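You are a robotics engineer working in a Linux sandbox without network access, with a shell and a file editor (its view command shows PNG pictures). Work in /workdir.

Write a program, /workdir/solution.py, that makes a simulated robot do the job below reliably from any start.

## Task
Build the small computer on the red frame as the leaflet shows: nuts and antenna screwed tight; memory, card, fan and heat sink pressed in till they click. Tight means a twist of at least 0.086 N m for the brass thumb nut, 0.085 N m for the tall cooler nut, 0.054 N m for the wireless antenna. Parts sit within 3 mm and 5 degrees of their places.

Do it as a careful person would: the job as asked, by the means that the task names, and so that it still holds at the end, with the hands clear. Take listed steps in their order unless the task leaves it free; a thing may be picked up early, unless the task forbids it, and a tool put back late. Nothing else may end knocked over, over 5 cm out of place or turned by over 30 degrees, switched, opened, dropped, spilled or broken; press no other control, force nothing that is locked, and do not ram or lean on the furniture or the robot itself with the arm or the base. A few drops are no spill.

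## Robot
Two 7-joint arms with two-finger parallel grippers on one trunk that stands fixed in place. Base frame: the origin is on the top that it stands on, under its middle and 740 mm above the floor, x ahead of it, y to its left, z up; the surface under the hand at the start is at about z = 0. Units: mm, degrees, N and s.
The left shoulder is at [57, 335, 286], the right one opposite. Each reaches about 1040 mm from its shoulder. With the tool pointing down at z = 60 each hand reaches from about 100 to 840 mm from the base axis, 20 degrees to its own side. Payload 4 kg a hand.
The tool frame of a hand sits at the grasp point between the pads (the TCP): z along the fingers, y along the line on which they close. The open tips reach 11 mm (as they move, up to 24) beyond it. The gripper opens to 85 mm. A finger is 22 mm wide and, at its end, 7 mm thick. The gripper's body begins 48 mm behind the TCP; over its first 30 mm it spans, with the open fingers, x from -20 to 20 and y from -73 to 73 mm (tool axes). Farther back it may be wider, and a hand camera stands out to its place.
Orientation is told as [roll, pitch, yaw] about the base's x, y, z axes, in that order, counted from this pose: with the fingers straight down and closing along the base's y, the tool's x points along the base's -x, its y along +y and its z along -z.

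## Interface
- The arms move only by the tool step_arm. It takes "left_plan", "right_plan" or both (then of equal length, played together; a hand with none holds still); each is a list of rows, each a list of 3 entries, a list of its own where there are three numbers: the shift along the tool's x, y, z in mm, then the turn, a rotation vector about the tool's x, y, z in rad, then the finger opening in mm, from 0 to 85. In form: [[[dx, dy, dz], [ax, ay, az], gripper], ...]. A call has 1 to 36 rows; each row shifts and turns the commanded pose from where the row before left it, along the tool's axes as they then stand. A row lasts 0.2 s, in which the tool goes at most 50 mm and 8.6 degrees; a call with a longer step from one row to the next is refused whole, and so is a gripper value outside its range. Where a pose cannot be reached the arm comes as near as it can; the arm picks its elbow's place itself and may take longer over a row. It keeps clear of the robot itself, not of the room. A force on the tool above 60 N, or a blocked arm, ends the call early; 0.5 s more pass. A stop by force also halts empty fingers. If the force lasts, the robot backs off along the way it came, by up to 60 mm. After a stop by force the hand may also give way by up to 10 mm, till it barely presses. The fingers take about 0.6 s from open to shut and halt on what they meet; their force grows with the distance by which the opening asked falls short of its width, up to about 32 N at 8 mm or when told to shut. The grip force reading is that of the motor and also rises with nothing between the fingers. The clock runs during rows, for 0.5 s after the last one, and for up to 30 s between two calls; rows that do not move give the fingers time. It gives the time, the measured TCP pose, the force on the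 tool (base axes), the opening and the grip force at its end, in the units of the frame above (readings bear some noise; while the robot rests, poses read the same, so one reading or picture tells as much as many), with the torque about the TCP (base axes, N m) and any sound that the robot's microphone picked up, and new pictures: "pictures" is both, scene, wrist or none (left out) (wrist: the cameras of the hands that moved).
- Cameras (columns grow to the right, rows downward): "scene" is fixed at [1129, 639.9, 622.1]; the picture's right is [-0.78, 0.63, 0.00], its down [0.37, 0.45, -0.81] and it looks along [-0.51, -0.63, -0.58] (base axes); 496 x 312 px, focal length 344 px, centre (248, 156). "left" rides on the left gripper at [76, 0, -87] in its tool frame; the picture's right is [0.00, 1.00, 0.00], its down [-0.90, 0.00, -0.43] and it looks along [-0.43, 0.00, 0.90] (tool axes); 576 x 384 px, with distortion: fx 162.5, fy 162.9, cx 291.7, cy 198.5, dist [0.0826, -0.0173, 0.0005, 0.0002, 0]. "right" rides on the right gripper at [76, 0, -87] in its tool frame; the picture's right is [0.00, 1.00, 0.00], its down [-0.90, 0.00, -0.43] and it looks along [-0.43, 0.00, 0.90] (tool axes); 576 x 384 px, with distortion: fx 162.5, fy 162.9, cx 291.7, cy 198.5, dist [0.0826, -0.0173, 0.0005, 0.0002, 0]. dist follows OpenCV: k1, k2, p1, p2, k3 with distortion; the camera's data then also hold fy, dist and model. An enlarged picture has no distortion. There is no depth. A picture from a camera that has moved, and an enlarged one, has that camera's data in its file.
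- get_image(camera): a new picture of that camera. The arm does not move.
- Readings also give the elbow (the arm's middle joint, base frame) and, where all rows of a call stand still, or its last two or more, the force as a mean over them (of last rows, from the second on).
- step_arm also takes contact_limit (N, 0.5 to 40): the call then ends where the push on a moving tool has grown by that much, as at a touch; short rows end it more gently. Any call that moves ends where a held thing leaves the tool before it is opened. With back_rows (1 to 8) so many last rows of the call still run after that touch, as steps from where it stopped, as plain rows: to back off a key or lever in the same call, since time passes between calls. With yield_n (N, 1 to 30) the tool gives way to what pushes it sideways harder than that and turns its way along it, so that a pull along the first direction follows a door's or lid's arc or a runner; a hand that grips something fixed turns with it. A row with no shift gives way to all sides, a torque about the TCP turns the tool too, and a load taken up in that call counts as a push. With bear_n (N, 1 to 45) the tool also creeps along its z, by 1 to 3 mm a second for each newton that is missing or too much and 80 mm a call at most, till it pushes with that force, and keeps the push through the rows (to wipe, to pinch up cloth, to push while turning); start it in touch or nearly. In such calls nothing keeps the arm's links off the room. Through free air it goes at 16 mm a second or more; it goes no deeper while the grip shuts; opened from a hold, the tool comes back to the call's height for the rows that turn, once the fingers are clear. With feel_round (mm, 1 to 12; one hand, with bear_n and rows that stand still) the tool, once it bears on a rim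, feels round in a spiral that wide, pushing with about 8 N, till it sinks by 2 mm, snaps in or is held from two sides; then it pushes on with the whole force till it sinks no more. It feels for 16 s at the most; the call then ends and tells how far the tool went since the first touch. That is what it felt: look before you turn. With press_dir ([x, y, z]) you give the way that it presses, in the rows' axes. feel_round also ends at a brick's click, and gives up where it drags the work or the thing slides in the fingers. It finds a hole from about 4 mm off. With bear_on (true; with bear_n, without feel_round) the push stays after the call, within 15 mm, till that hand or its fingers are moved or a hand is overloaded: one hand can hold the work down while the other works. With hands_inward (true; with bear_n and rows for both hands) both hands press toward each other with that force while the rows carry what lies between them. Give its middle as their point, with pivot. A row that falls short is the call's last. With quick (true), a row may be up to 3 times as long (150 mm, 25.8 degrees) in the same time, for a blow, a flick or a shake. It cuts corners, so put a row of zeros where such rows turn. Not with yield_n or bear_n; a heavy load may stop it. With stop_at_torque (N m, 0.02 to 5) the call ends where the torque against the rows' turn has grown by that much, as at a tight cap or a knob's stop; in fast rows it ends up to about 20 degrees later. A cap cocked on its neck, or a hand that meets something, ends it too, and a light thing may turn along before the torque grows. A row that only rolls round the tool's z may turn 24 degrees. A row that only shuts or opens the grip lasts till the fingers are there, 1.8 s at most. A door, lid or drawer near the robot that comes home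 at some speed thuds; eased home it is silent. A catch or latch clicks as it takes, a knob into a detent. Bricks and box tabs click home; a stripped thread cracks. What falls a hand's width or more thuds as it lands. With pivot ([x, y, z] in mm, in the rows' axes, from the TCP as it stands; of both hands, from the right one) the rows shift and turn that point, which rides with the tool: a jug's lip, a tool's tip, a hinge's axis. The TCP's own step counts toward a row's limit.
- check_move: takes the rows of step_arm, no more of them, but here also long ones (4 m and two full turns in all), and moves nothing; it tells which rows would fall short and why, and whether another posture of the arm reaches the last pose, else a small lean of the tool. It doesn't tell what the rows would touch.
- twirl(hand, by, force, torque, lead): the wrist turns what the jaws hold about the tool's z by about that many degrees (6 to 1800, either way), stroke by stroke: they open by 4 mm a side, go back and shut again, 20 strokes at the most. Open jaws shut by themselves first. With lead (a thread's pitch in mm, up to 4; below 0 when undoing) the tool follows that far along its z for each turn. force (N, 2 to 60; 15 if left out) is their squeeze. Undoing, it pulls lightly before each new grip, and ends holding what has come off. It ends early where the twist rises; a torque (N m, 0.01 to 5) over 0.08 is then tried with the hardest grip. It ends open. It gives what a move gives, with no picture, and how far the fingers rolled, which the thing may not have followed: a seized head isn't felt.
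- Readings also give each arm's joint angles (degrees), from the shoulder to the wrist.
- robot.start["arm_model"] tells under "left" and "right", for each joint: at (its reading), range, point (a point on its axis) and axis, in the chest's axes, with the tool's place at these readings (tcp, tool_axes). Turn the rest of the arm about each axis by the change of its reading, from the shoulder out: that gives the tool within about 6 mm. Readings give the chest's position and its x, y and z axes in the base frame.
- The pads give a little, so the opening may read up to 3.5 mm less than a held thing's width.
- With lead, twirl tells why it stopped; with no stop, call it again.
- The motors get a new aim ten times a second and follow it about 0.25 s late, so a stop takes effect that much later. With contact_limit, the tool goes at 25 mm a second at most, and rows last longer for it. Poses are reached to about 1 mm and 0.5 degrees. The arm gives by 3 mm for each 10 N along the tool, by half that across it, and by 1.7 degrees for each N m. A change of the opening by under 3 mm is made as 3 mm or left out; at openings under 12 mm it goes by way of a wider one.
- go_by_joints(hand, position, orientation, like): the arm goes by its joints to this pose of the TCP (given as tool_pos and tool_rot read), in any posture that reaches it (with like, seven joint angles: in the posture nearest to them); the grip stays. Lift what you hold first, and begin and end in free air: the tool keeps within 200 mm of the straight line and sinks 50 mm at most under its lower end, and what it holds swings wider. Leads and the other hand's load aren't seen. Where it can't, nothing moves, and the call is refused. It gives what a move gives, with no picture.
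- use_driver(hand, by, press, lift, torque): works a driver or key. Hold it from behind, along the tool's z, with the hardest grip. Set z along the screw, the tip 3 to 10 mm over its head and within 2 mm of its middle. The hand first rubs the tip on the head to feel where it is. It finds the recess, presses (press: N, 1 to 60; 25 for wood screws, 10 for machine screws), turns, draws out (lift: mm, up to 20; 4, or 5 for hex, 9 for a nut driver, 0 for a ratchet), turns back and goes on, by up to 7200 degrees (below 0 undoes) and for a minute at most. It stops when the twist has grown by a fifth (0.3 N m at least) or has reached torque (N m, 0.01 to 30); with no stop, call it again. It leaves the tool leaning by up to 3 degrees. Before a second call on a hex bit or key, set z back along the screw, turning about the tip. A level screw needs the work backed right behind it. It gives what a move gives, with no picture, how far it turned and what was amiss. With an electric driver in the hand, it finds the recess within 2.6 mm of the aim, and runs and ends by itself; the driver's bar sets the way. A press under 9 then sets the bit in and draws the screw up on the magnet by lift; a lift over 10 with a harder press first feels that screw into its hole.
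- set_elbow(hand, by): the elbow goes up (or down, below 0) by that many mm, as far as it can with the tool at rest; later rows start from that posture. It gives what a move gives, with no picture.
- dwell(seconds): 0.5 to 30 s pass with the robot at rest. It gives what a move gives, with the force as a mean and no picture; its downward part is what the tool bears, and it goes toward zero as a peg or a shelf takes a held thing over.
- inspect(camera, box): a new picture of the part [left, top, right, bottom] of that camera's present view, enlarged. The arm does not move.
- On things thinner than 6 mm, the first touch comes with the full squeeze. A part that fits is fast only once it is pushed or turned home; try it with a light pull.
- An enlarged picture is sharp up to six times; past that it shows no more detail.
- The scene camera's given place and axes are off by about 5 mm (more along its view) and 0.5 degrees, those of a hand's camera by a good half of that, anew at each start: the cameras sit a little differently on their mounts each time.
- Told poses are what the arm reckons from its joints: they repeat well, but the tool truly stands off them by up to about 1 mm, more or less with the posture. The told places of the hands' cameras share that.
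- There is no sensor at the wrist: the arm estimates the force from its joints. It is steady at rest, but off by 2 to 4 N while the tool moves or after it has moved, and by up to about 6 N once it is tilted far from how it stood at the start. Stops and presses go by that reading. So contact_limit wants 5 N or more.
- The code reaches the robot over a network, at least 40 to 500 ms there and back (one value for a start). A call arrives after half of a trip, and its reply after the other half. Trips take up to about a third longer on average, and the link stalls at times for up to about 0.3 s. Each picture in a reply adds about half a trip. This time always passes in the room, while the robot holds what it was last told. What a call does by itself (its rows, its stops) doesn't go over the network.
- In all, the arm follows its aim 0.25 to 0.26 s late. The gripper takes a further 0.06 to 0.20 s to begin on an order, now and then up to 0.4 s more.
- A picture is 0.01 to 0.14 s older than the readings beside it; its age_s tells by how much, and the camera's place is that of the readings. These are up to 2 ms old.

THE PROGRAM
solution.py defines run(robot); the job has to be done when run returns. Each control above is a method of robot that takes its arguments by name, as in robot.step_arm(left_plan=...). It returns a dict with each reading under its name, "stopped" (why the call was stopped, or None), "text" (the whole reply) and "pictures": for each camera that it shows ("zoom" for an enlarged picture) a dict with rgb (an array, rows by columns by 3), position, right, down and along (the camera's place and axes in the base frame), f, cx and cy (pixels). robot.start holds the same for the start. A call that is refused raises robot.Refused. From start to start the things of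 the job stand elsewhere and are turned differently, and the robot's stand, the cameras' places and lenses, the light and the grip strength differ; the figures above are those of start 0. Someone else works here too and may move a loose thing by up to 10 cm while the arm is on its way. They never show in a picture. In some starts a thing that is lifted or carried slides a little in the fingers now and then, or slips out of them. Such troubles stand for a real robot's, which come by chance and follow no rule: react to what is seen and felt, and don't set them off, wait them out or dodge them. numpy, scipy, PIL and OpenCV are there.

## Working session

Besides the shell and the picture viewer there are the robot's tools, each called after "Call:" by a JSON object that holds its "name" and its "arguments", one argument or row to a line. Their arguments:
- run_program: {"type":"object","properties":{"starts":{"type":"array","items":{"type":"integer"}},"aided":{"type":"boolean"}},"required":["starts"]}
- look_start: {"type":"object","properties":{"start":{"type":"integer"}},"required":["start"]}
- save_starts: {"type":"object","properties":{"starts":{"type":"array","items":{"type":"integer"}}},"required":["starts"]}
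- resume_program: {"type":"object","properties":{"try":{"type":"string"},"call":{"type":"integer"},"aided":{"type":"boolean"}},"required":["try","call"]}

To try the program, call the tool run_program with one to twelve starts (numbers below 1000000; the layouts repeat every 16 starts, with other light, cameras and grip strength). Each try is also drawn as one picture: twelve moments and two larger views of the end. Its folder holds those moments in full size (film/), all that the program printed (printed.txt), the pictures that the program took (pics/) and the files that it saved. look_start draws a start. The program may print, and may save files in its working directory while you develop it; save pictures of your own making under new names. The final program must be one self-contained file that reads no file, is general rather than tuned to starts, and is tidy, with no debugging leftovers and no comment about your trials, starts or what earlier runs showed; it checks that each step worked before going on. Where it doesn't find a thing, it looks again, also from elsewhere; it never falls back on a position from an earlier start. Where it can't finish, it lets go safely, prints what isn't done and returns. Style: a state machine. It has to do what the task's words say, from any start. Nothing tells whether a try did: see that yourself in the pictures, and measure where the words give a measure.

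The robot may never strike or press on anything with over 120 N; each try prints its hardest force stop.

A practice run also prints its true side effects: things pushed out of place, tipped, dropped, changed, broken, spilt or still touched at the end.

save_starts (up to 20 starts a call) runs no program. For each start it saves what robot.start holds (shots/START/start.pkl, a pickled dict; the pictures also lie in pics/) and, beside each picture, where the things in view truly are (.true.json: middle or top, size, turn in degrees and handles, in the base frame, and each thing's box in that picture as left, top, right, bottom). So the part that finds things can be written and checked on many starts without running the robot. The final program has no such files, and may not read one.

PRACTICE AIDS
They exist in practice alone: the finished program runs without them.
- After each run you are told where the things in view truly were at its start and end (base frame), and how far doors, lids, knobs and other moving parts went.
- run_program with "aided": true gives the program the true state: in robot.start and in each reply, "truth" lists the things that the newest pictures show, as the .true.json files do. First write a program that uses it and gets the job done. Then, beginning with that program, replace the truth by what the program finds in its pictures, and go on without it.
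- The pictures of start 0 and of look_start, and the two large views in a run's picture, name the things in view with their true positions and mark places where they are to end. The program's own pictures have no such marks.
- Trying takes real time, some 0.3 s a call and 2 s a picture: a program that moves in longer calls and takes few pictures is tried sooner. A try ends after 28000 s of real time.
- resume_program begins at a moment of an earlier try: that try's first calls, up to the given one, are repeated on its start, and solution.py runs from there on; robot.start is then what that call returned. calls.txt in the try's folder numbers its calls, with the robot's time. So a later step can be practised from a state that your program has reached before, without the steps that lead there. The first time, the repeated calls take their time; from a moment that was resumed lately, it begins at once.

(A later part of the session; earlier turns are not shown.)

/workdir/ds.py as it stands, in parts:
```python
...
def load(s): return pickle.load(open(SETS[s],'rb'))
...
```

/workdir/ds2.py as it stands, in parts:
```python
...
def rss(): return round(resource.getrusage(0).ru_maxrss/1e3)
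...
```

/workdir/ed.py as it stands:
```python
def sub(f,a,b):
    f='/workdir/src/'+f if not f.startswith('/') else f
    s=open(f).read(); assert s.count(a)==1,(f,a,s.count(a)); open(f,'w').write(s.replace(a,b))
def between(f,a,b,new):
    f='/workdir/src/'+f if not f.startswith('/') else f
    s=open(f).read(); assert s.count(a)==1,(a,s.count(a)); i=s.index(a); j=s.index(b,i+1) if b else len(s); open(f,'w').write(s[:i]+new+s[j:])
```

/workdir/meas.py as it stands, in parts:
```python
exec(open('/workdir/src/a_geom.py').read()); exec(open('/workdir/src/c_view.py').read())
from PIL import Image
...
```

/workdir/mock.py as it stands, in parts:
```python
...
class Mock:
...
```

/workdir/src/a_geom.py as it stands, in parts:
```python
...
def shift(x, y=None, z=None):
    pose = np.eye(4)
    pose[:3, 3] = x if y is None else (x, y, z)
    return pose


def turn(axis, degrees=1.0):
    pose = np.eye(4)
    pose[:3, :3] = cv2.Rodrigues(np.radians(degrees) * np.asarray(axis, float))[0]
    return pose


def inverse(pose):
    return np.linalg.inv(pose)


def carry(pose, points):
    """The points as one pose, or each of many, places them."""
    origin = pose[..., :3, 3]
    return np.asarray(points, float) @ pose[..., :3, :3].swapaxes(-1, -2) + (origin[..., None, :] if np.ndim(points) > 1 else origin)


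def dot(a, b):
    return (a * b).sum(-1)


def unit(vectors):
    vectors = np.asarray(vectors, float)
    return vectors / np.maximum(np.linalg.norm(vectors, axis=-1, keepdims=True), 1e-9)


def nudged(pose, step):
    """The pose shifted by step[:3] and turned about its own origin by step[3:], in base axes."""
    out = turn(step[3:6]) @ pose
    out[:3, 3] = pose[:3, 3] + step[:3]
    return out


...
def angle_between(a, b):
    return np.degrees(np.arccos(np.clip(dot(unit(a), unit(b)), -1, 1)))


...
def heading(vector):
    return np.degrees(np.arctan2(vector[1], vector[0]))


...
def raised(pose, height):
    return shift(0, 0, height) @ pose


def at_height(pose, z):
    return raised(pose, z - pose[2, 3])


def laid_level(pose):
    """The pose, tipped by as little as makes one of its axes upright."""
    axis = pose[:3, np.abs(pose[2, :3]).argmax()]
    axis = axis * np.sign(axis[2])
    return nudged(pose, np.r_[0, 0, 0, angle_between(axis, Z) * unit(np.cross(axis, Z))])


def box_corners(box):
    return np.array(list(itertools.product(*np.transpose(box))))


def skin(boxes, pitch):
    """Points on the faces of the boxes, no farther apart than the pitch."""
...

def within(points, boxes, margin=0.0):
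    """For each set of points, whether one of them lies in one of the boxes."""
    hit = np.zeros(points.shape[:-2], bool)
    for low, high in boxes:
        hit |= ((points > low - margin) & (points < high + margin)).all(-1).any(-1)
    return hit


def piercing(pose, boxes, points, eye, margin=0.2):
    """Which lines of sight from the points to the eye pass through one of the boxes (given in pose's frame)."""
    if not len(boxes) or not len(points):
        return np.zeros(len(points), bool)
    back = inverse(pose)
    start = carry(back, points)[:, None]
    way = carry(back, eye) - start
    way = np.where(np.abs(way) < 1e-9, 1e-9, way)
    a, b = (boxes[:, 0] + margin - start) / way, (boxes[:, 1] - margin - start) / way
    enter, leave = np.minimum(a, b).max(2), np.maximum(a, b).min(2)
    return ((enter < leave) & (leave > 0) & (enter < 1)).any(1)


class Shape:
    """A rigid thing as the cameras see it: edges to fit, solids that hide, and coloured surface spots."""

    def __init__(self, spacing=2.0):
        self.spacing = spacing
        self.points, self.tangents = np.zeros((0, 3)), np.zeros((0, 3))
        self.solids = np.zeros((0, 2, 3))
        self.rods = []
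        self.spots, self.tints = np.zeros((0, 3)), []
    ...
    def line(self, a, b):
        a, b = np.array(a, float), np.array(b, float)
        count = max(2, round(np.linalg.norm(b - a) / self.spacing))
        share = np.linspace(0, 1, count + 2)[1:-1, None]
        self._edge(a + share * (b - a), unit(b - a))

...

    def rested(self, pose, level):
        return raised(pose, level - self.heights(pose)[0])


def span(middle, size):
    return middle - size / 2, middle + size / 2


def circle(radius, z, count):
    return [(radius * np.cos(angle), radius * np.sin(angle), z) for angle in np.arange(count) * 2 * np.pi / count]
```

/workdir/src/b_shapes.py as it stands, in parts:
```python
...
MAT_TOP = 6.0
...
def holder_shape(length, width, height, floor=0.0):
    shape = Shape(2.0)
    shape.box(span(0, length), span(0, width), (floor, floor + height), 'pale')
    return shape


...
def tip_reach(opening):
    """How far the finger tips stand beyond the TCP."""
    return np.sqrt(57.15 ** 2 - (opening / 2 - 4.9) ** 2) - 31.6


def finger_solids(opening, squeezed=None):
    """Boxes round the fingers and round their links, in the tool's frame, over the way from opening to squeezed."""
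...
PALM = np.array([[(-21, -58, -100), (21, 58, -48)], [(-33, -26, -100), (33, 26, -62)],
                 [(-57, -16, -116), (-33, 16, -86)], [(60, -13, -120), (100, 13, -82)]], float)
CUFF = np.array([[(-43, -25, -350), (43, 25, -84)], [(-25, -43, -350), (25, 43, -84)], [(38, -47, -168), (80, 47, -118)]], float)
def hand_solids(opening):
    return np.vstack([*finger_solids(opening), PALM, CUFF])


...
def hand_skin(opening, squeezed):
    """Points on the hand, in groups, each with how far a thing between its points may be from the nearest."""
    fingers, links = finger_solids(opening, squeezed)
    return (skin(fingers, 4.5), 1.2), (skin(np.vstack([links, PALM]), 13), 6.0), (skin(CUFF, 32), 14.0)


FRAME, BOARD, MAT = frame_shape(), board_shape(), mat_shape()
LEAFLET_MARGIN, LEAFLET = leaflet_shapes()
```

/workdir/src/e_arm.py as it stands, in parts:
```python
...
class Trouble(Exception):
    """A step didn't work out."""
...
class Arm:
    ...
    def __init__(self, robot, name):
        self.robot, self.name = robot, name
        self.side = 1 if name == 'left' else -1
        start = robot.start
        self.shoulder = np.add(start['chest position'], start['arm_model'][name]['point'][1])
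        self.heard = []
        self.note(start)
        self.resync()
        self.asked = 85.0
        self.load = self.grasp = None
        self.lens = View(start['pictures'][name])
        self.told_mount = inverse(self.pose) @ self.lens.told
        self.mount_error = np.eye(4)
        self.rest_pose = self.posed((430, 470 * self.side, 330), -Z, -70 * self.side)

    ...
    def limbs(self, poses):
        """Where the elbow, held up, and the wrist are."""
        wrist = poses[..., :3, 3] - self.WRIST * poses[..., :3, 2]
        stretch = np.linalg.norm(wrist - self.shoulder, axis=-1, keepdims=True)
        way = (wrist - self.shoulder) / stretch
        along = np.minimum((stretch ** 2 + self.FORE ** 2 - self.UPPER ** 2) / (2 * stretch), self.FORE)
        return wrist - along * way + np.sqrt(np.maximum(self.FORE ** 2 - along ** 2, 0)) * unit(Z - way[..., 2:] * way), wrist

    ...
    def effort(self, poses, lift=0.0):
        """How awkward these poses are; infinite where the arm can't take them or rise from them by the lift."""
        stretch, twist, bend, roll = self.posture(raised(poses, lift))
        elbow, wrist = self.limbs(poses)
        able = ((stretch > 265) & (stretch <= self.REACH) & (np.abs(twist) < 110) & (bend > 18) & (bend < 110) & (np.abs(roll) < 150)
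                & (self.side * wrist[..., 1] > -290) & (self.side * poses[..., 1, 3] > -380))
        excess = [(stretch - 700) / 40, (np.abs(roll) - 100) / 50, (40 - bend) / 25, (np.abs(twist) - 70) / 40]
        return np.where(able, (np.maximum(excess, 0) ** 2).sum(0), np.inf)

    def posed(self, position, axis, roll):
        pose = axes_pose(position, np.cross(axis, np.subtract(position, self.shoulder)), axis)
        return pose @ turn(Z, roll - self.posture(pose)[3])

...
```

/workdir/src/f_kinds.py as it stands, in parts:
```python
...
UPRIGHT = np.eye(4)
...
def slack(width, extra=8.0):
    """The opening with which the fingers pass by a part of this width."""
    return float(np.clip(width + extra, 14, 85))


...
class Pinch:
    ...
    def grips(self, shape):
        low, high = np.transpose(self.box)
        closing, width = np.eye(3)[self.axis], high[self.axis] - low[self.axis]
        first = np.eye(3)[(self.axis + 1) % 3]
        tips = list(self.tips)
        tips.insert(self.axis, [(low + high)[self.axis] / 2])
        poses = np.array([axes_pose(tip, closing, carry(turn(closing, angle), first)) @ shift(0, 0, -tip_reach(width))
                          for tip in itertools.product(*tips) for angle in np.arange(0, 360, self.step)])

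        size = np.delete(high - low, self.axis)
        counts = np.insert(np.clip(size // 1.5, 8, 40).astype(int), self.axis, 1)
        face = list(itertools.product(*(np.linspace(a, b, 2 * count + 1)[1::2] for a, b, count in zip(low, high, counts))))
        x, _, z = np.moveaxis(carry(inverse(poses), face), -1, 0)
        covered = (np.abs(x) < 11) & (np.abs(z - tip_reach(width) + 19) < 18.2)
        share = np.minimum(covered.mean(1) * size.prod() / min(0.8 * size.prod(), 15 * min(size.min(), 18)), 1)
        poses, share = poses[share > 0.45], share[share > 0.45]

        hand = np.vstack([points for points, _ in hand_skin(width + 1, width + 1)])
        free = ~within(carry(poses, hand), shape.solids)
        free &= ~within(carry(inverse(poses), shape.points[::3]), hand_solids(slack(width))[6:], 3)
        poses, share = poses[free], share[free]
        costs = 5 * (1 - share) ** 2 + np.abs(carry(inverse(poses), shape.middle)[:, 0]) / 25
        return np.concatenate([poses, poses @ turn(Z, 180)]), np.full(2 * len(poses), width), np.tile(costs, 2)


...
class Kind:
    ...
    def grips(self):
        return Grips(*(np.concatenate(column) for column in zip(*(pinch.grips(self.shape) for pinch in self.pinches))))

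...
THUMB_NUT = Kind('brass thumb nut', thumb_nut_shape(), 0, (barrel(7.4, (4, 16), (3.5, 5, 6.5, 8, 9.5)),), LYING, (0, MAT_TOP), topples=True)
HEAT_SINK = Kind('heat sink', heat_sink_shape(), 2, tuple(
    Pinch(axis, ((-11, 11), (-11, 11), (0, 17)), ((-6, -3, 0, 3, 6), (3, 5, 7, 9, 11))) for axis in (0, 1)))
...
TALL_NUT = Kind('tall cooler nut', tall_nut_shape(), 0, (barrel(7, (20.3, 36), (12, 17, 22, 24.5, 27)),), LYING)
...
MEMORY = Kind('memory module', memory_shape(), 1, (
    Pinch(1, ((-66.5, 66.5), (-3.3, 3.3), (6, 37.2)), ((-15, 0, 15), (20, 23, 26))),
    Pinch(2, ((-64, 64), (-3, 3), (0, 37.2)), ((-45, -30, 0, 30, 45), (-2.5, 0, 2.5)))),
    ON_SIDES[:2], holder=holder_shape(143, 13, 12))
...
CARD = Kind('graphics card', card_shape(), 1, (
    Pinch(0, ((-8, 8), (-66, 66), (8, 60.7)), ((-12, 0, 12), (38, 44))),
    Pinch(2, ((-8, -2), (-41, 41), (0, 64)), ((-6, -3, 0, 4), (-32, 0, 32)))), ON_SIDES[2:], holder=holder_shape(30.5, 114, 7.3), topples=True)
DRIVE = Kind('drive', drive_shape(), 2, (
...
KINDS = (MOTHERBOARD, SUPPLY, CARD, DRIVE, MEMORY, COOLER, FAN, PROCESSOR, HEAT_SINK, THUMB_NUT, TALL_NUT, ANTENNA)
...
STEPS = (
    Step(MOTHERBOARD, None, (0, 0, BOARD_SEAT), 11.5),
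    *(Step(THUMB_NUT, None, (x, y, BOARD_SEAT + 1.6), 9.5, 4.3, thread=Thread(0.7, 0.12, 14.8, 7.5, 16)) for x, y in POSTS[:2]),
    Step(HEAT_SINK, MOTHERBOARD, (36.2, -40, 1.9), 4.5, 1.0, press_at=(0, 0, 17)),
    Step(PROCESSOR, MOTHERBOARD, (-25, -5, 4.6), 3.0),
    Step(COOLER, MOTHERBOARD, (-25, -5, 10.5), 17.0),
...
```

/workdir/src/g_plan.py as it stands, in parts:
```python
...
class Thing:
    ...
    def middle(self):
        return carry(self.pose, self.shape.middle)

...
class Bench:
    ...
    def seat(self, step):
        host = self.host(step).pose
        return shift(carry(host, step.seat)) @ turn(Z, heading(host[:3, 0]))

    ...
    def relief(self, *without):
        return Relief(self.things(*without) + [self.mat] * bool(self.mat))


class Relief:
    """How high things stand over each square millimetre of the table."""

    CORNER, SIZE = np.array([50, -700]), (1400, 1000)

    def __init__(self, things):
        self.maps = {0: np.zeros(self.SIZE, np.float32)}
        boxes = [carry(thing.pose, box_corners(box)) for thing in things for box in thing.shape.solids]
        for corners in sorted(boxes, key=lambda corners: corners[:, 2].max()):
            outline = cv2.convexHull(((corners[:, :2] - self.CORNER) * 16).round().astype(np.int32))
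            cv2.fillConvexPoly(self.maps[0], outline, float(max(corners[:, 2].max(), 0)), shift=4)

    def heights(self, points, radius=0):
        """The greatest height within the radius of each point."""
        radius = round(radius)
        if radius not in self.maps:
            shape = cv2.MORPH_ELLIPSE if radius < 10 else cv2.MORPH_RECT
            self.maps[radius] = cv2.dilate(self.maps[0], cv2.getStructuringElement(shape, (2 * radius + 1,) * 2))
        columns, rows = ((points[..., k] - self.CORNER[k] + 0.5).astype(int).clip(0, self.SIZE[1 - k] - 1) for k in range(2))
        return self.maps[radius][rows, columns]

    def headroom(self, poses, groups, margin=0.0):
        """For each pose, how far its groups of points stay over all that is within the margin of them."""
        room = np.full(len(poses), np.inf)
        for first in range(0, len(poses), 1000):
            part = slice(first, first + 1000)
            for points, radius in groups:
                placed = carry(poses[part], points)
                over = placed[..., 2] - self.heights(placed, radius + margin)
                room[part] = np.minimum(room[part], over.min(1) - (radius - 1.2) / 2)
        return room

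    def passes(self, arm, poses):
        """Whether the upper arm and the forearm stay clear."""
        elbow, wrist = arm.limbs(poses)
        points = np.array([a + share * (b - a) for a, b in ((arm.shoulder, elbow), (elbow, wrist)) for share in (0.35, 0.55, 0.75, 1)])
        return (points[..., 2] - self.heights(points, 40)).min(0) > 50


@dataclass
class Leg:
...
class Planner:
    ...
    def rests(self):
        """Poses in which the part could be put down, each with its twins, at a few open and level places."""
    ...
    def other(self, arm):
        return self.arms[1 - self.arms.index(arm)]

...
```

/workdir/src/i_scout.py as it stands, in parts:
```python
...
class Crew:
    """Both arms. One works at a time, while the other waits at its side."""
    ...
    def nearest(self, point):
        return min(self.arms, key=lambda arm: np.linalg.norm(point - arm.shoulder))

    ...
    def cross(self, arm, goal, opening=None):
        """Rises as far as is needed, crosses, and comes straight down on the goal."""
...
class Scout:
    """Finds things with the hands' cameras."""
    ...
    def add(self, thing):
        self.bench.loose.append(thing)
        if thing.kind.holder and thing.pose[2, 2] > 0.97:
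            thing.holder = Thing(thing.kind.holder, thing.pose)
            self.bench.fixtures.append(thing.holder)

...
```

```bash
cd /workdir && python3 - <<'EOF'
from ed import *
# ---- geometry helpers
between('a_geom.py','def within(','def piercing','''def within(poses, points, boxes, margin=0.0):
    """For each pose, whether it puts one of the points into one of the boxes."""
    hit = np.zeros(len(poses), bool)
    for first in range(0, len(poses), 200):
        placed = carry(poses[first:first + 200], points)
        for low, high in boxes:
            hit[first:first + 200] |= ((placed > low - margin) & (placed < high + margin)).all(-1).any(-1)
    return hit


''')
between('a_geom.py','def piercing','class Shape','''def piercing(pose, boxes, points, eye, margin=0.2):
    """Which lines of sight from the points to the eye pass through one of the boxes (given in pose's frame)."""
    back, hit = inverse(pose), np.ones(len(points), bool)
    points, eye = carry(back, points), carry(back, eye)
    for group in (np.array([[boxes[:, 0].min(0), boxes[:, 1].max(0)]]), boxes):
        start = points[hit, None]
        way = np.where(np.abs(eye - start) < 1e-9, 1e-9, eye - start)
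        a, b = (group[:, 0] + margin - start) / way, (group[:, 1] - margin - start) / way
        enter, leave = np.minimum(a, b).max(2), np.maximum(a, b).min(2)
        hit[hit] = ((enter < leave) & (leave > 0) & (enter < 1)).any(1)
    return hit


''')
sub('a_geom.py','''def box_corners(box):''','''def box_corners(box):''')
sub('a_geom.py','''    def rested(self, pose, level):
        return raised(pose, level - self.heights(pose)[0])
''','''    def rested(self, pose, level):
        return raised(pose, level - self.heights(pose)[0])

    def levelled(self, pose):
        """The pose, tipped about the shape's middle by as little as makes one of its axes upright."""
        axis = pose[:3, np.abs(pose[2, :3]).argmax()]
        axis = axis * np.sign(axis[2])
        return nudged(pose @ shift(self.middle), np.r_[0, 0, 0, angle_between(axis, Z) * unit(np.cross(axis, Z))]) @ shift(-self.middle)
''')
between('a_geom.py','def laid_level','def box_corners','')
sub('f_kinds.py','''        free = ~within(carry(poses, hand), shape.solids)
        free &= ~within(carry(inverse(poses), shape.points[::3]), hand_solids(slack(width))[6:], 3)
''','''        free = ~within(poses, hand, shape.solids) & ~within(inverse(poses), shape.points[::3], hand_solids(slack(width))[6:], 3)
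''')
sub('f_kinds.py','''        x, _, z = np.moveaxis(carry(inverse(poses), face), -1, 0)
        covered = (np.abs(x) < 11) & (np.abs(z - tip_reach(width) + 19) < 18.2)
''','''        x, z = (np.float32(inverse(poses)[:, axis]) @ np.float32(np.c_[face, np.ones(len(face))]).T for axis in (0, 2))
        covered = (np.abs(x) < 11) & (np.abs(z - np.float32(tip_reach(width) - 19)) < 18.2)
''')
sub('f_kinds.py',"holder=holder_shape(30.5, 114, 7.3), topples","holder=holder_shape(30.5, 114, 7.3), topples")

# ---- planner
between('g_plan.py','class Relief','',open('/dev/stdin').read() if False else '''class Relief:
    """How high things stand over each square millimetre of the table."""

    CORNER, SIZE = np.array([100, -650]), (1300, 900)

    def __init__(self, things):
        self.maps = {0: np.zeros(self.SIZE, np.uint16)}     # in tenths of a millimetre
        boxes = [carry(thing.pose, box_corners(box)) for thing in things for box in thing.shape.solids]
        for corners in sorted(boxes, key=lambda corners: corners[:, 2].max()):
            outline = cv2.convexHull(((corners[:, :2] - self.CORNER) * 16).round().astype(np.int32))
            cv2.fillConvexPoly(self.maps[0], outline, float(10 * corners[:, 2].max()), shift=4)

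    def heights(self, points, radius=0):
        """The greatest height within the radius of each point."""
        radius = round(radius)
        if radius not in self.maps:
            shape = cv2.MORPH_ELLIPSE if radius < 10 else cv2.MORPH_RECT
            self.maps[radius] = cv2.dilate(self.maps[0], cv2.getStructuringElement(shape, (2 * radius + 1,) * 2))
        columns, rows = ((points[..., k] - self.CORNER[k] + 0.5).astype(int).clip(0, self.SIZE[1 - k] - 1) for k in range(2))
        return self.maps[radius][rows, columns] / 10

    def headroom(self, poses, groups, margin=0.0):
        """For each pose, how far its groups of points stay over all that is within the margin of them."""
        room = np.full(len(poses), np.inf)
        for points, radius in groups:
            placed = carry(poses, points)
            over = placed[..., 2] - self.heights(placed, radius + margin)
            room = np.minimum(room, over.min(1) - (radius - 1.2) / 2)
        return room

    def cramp(self, tools, widths):
        """How little room the hand has at these poses, to shut on these widths; infinite where it has none."""
        costs = np.full(len(tools), np.inf)
        for width in np.unique(widths):
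            hand, free = hand_skin(slack(width), width), np.flatnonzero(widths == width)
            for group in ((hand[0][0][::23], 1.2), *hand[::-1]):
                free = free[self.headroom(tools[free], [group]) > 0.2]
            costs[free] = np.clip(1 - self.headroom(tools[free], hand, 2) / 1.5, 0, 1.3)
        return costs

    def passes(self, arm, poses):
        """Whether the upper arm and the forearm stay clear."""
        elbow, wrist = arm.limbs(poses)
        points = np.array([a + share * (b - a) for a, b in ((arm.shoulder, elbow), (elbow, wrist)) for share in (0.35, 0.55, 0.75, 1)])
        return (points[..., 2] - self.heights(points, 40)).min(0) > 50


@dataclass
class Leg:
    """Where a held part goes next: to its seat, to a rest on the bench, or into the other hand."""
    end: str
    pose: np.ndarray
    grip: Grips = None


def tilts(poses, grips, most_lean=65.0, most_slant=38.0):
    """For each pose of a part and each grip, the cost of the tool's lean and of the slant of its fingers' line."""
    leans = np.degrees(np.arccos(np.clip(-poses[:, 2, :3] @ grips.poses[:, :3, 2].T, -1, 1)))
    slants = np.degrees(np.arcsin(np.abs(poses[:, 2, :3] @ grips.poses[:, :3, 1].T).clip(0, 1)))
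    return np.where((leans <= most_lean) & (slants <= most_slant), (leans / 25) ** 2 + (slants / 15) ** 2, np.inf)


def strain(relief, arm, poses, grips, lift, costs, enough=np.inf):
    """Adds to such a table what the arm's reach and the room for the hand cost, from the cheapest entries on, till enough remain."""
    rows, columns = np.nonzero(np.isfinite(costs))
    tools, table = poses[rows] @ grips.poses[columns], np.full(costs.shape, np.inf)
    costs = costs[rows, columns] + (np.where(relief.passes(arm, tools), arm.effort(tools, lift), np.inf) if arm else 0)
    order = np.argsort(costs)[:np.isfinite(costs).sum()]
    for chosen in np.array_split(order, len(order) // 150 + 1):
        table[rows[chosen], columns[chosen]] = costs[chosen] + relief.cramp(tools[chosen], grips.widths[columns[chosen]])
        if np.isfinite(table).sum() >= enough:
            break
    return table


class Planner:
    """Weighs the ways of getting one part to its seat: in one go, by way of the bench, or from hand to hand."""

    DETOUR, MOST_LEGS = 4.0, 3
    MEETING = np.array([520.0, 0.0, 220.0])

    def __init__(self, bench, crew, part, step):
        self.bench, self.crew, self.part, self.step = bench, crew, part, step
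        self.kind, self.grips = part.kind, part.kind.grips
        self.relief = bench.relief(part)
        self.memo = {}

    def bearable(self, cost, legs):
        """Whether a way of so many legs is good enough not to look for longer ones."""
        return cost < (np.inf if legs == self.MOST_LEGS else 2 + (self.DETOUR + 2) * legs)

    def pick(self):
        """The arm that is to pick the part up, the twin of the part's pose that its grip refers to, and that grip."""
        for legs in range(1, self.MOST_LEGS + 1):
            cost, arm, twin, grip = self.pickup(self.part.pose, legs)
            if self.bearable(cost, legs):
                return arm, twin, grip
        raise Trouble('there is no way to take it to its place')

    def next_leg(self, arm, grip):
        for legs in range(1, self.MOST_LEGS + 1):
            costs = {'seat': self.at_seat(arm, grip).min(), 'rest': self.by_rest(grip, legs).min(), 'pass': self.by_pass(arm, grip, legs)[0].min()}
            if self.bearable(min(costs.values()), legs):
                end = min(costs, key=costs.get)
                if end == 'seat':
                    return Leg(end, self.seats[self.at_seat(arm, grip).argmin()])
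                if end == 'rest':
                    return self.resting(arm, grip, self.kind.rests[self.by_rest(grip, legs).argmin()], legs - 1)
                costs, poses, takers = self.by_pass(arm, grip, legs)
                return Leg(end, poses[0, costs.argmin()], takers[costs.argmin()])
        raise Trouble('it cannot be put anywhere as it is held')

    def pickup(self, pose, legs):
        """The best way of picking the part up from this pose: its cost, the arm, the pose's twin and the grip."""
        twins, ways = self.kind.twins(pose), []
        for arm in self.crew.arms:
            costs = tilts(twins, self.grips) + self.holding(arm, legs) + 0.7 * (arm is not self.crew.nearest(pose[:3, 3]))
            table = strain(self.relief, arm, twins, self.grips, 16, costs, 200)
            twin, grip = np.unravel_index(table.argmin(), table.shape)
            ways.append((table.min(), arm, twins[twin], self.grips[grip]))
        return min(ways, key=lambda way: way[0])

    def holding(self, arm, legs):
        """The cost of getting to the seat in at most so many legs from each of the part's grips."""
        if (arm, legs) not in self.memo:
            if legs == 1:
                costs = self.at_seat(arm, self.grips).min(0) + self.grips.costs
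            else:
                costs = np.minimum(self.holding(arm, legs - 1), self.by_rest(self.grips, legs).min(0) + self.grips.costs)
                if self.passable:
                    twins = self.kind.twins(self.part.pose)
                    givers = self.shortlist(strain(self.relief, arm, twins, self.grips, 16, tilts(twins, self.grips) + self.grips.costs).min(0))
                    passed = self.by_pass(arm, self.grips[givers], legs)[0].min(1, initial=np.inf)
                    costs[givers] = np.minimum(costs[givers], passed + self.grips.costs[givers])
            self.memo[arm, legs] = costs
        return self.memo[arm, legs]

    # -- straight to the seat

    @cached_property
    def seats(self):
        return self.kind.twins(raised(self.bench.seat(self.step), self.step.rest * bool(self.step.thread)))

    def at_seat(self, arm, grips):
        costs = tilts(self.seats, grips, 51 if self.step.thread else 36)
        if self.step.press_at:
            costs += np.linalg.norm((carry(grips.poses, (0, 0, 20)) - self.step.press_at)[:, :2], axis=1) / 12
        return strain(self.relief, arm, self.seats, grips, self.step.mouth + 6, costs)

    # -- by way of the bench

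    def grounded(self, grips):
        """The cost of each grip on the part when it rests on open ground, for each way in which it can."""
        if grips is not self.grips or 'grounded' not in self.memo:
            twins = [self.kind.twins(self.kind.shape.rested(stance, 0), 2) for stance in self.kind.rests]
            costs = np.array([strain(Relief([]), None, poses, grips, 0, tilts(poses, grips, most_slant=8)).min(0) for poses in twins])
            if grips is not self.grips:
                return costs
            self.memo['grounded'] = costs
        return self.memo['grounded']

    def by_rest(self, grips, legs):
        if legs == 1:
            return np.full((1, len(grips)), np.inf)
        again = np.min([(self.grounded(self.grips) + self.holding(arm, legs - 1)).min(1) for arm in self.crew.arms], 0)
        return self.grounded(grips) + again[:, None] + self.DETOUR

    def spots(self):
        """A few open places where the part could be put down, each with its cost."""
        points, room = self.bench.clearings
        reach = self.kind.shape.radius + 6
        crowding = sum(np.clip(self.relief.heights(points[:, None] + circle(radius, 0, 24), 8) - 0.4 * radius, 0, 25).mean(1)
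                       for radius in (25, 45, 70, 100, 140))
        costs = crowding / 5 + np.linalg.norm(points - self.part.middle, axis=1) / 400 + 0.5 * (points[:, 2] < MAT_TOP)
        costs[(room < reach) | (self.relief.heights(points, reach) > MAT_TOP + 1)] = np.inf
        for _ in range(10):
            if np.isfinite(costs).any():
                yield points[costs.argmin()], costs.min()
                costs[np.linalg.norm(points - points[costs.argmin()], axis=1) < 90] = np.inf

    def resting(self, arm, grip, stance, legs=0):
        """The leg that puts the part down in this stance, where it can be taken on in so many more."""
        shape, best = self.kind.shape, (np.inf, None)
        turned = np.concatenate([self.kind.twins(turn(Z, yaw) @ stance, 2) for yaw in range(0, 360, 15)])
        for spot, cost in self.spots():
            poses = np.array([shape.rested(shift(spot - carry(pose, shape.middle)) @ pose, spot[2]) for pose in turned])
            costs = cost + strain(self.relief, arm, poses, grip, 30, tilts(poses, grip, most_slant=8))[:, 0]
            for number in np.argsort(costs)[:12:4 if stance is not UPRIGHT else 12]:
                if costs[number] < best[0]:
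                    total = costs[number] + (self.pickup(poses[number], legs)[0] if legs else 0)
                    best = min(best, (total, poses[number]), key=lambda way: way[0])
        if best[1] is None:
            raise Trouble('there is no room to put it down')
        return Leg('rest', best[1])

    # -- from hand to hand

    @property
    def passable(self):
        return self.kind.turns and self.kind.shape.radius > 22

    def shortlist(self, costs, count=30):
        """The cheapest grips that are unlike each other."""
        poses, kept = self.grips.poses, []
        free = np.isfinite(costs)
        for best in np.argsort(costs):
            if free[best] and len(kept) < count:
                kept.append(best)
                free &= (np.linalg.norm(poses[:, :3, 3] - poses[best, :3, 3], axis=1) > 9) | ((poses * poses[best])[:, :3, :3].sum((1, 2)) < 2.96)
        return np.array(kept, int)

    def by_pass(self, giver, given, legs):
        """For each given grip and each of a few for the other hand: the cost, and the pose in which the part is passed; also those few."""
        if legs == 1 or not self.passable:
            return np.full((len(given), 1), np.inf), None, None
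        taker = self.crew.other(giver)
        takers = self.shortlist(self.holding(taker, legs - 1))
        if not len(takers):
            return np.full((len(given), 1), np.inf), None, None
        taken = self.grips[takers]
        first, second = np.broadcast_arrays(given.poses[:, None], taken.poses[None])
        across = unit(second[..., :3, 2] - first[..., :3, 2] + 1e-6) * giver.side
        ahead = first[..., :3, 2] + second[..., :3, 2] + 1e-3 * first[..., :3, 0]
        ahead = unit(ahead - dot(ahead, across)[..., None] * across)
        upright = np.tile(np.eye(4), (*ahead.shape[:2], 1, 1))
        upright[..., :3, :3] = np.stack([np.cross(across, -ahead), across, -ahead], -2)
        upright[..., :3, 3] = -(upright[..., :3, :3] @ (first + second)[..., :3, 3:])[..., 0] / 2
        poses = np.array([shift(self.MEETING) @ turn(Y, -pitch) @ upright for pitch in (0, 20, 40, 60, 80)])
        costs = giver.effort(poses @ first) + taker.effort(poses @ second) + taker.effort(poses @ second @ shift(0, 0, -90))
        costs[:, angle_between(first[..., :3, 2], second[..., :3, 2]) < 75] = np.inf
        poses, costs = np.take_along_axis(poses, costs.argmin(0)[None, ..., None, None], 0)[0], costs.min(0)
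        for width in np.unique(taken.widths):
            points = np.vstack([skin(boxes, 11) for boxes in finger_solids(slack(width, 12), width)] + [skin(PALM, 16), skin(CUFF, 32)])
            for row, (pose, held) in enumerate(zip(given.poses, given.widths)):
                chosen = np.flatnonzero(np.isfinite(costs[row]) & (taken.widths == width))
                near = [within(inverse(pose) @ taken.poses[chosen], points, hand_solids(slack(held)), margin) for margin in (6, 14)]
                costs[row, chosen] += np.where(near[0], np.inf, 1.5 * near[1])
        return costs + self.holding(taker, legs - 1)[takers] + self.DETOUR, poses, taken
''')
sub('e_arm.py',"self.side * poses[..., 1, 3] > -380","self.side * poses[..., 1, 3] > -300")
sub('e_arm.py',"self.posed((430, 470 * self.side, 330), -Z, -70 * self.side)","self.posed((400, 500 * self.side, 330), -Z, 0)")
EOF
cat > bn.py <<'EOF'
from ds2 import *
BEN=pickle.load(open('/workdir/v/benches.pkl','rb')); BEN[7]=BEN[0],(-100,0); BEN[9]=BEN[0],(-50,-50)
def bench_of(L,m=None):
    d,T=BEN[L],np.eye(4)
    if isinstance(d,tuple): d,T=d[0],shift(*d[1],0)
    m=m or Mock(L); b=Bench(); c=Crew(m,b); sc=Scout(m,c,b)
    b.frame=Thing(FRAME,at_height(T@d['frame'],0)); b.mat=Thing(MAT,T@d['mat']); b.clearings=carry(T,d['clearings'][0]),d['clearings'][1]
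    b.fixtures=[Thing(LEAFLET if l else CARD.holder,T@p) for l,p in d['fix']]
    for n,p in d['loose']:
        k=next(k for k in KINDS if k.name==n); p=T@p; z=k.shape.heights(p)[0]
        if k is MEMORY or k is TALL_NUT or (k is HEAT_SINK and L!=3) or (k is THUMB_NUT and z>=0): p=k.shape.rested(k.shape.levelled(p) if k is not THUMB_NUT else shift(p[:3,3]),z)
        if k is THUMB_NUT and z<0:
            mid=carry(p,k.shape.middle); p=turn(Z,heading(p[:3,2]))@turn(Y,90); p=shift(mid-carry(p,k.shape.middle))@p
            p=k.shape.rested(p,6 if (abs(carry(inverse(b.mat.pose),mid))[:2]<(160,420)).all() else 0)
        sc.add(Thing(k.shape,p,k))
    return m,b,c,sc
EOF
cat > t15.py <<'EOF'
from bn import *
for L in [int(a) for a in sys.argv[1:]]:
    m,b,c,sc=bench_of(L); line=[]; t0=time.process_time()
    for step in STEPS:
        part=next(t for t in b.loose if t.kind is step.kind); txt=step.kind.name.split()[-1][:4]+':'; t1=time.process_time()
        try:
            for _ in range(3):
                P=Planner(b,c,part,step); arm,part.pose,g=P.pick(); lean=lambda p:angle_between((p@g.poses[0])[:3,2],-Z)
                txt+='%s%.0f/w%.0f'%(arm.name[0].upper(),lean(part.pose),g.widths[0]); leg=P.next_leg(arm,g)
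                if leg.end=='pass': arm,g=c.other(arm),leg.grip; txt+='>pass'; leg=P.next_leg(arm,g)
                txt+='>%s%.0f'%(leg.end[0],lean(leg.pose))
                if leg.end=='seat': break
                part.pose=leg.pose; txt+='@%.0f,%.0f '%tuple(part.middle[:2])
        except Trouble as e: txt+=' FAIL '+str(e)
        dt=time.process_time()-t1; line.append(txt+(' (%.0fs)'%dt if dt>3 else ''))
        b.loose.remove(part); part.pose=b.seat(step); b.mounted.append(part)
    print(L,'%.0fs %dMB'%(time.process_time()-t0,rss()),' '.join(line),flush=True)
EOF
OMP_NUM_THREADS=1 python3 t15.py 0 2 3
```

```text
0 17s 146MB moth:R0/w22>s0 nut:L5/w15>s5 (4s) nut:L10/w15>s10 sink:R0/w22>s0 proc:L5/w35>r5@621,304 L5/w35>s5 cool:R0/w54>s0 nut:L10/w14>s10 nut:L0/w14>s0 fan:R0/w50>s0 modu:L5/w7>s5 modu:L0/w7>s0 ante:L10/w12>s10 (3s) card:R15/w16>s15 driv:L10/w69>s10 driv:L5/w69>s5 supp:L0/w54>s0
2 19s 147MB moth:R0/w22>s0 nut:L15/w15>s15 (4s) nut:R10/w15>r10@522,-297 R45/w15>s45 (6s) sink:R0/w22>s0 proc:L5/w35>s5 cool:R0/w54>s0 nut:L10/w14>s10 nut:R0/w14>s0 (3s) fan:R2/w50>s10 modu:L0/w7>s0 modu:L0/w7>s0 ante:L10/w12>s10 (3s) card:L15/w64>pass>s15 driv:L5/w69>s5 driv:L0/w69>s0 supp:L0/w54>s0
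3 13s 147MB moth:R0/w22>s0 nut:L10/w15>s10 nut:L10/w15>s10 sink:R24/w22>s5 proc:L5/w35>r5@561,-211 R0/w35>s0 cool:R0/w54>s0 nut:L10/w14>s10 nut:L0/w14>s0 (3s) fan:R4/w50>s0 modu:L5/w7>s5 modu:L0/w7>s0 ante:L10/w12>s10 card:L5/w64>pass>s30 driv:L10/w69>s10 driv:L1/w69>s5 supp:L0/w54>s0
```

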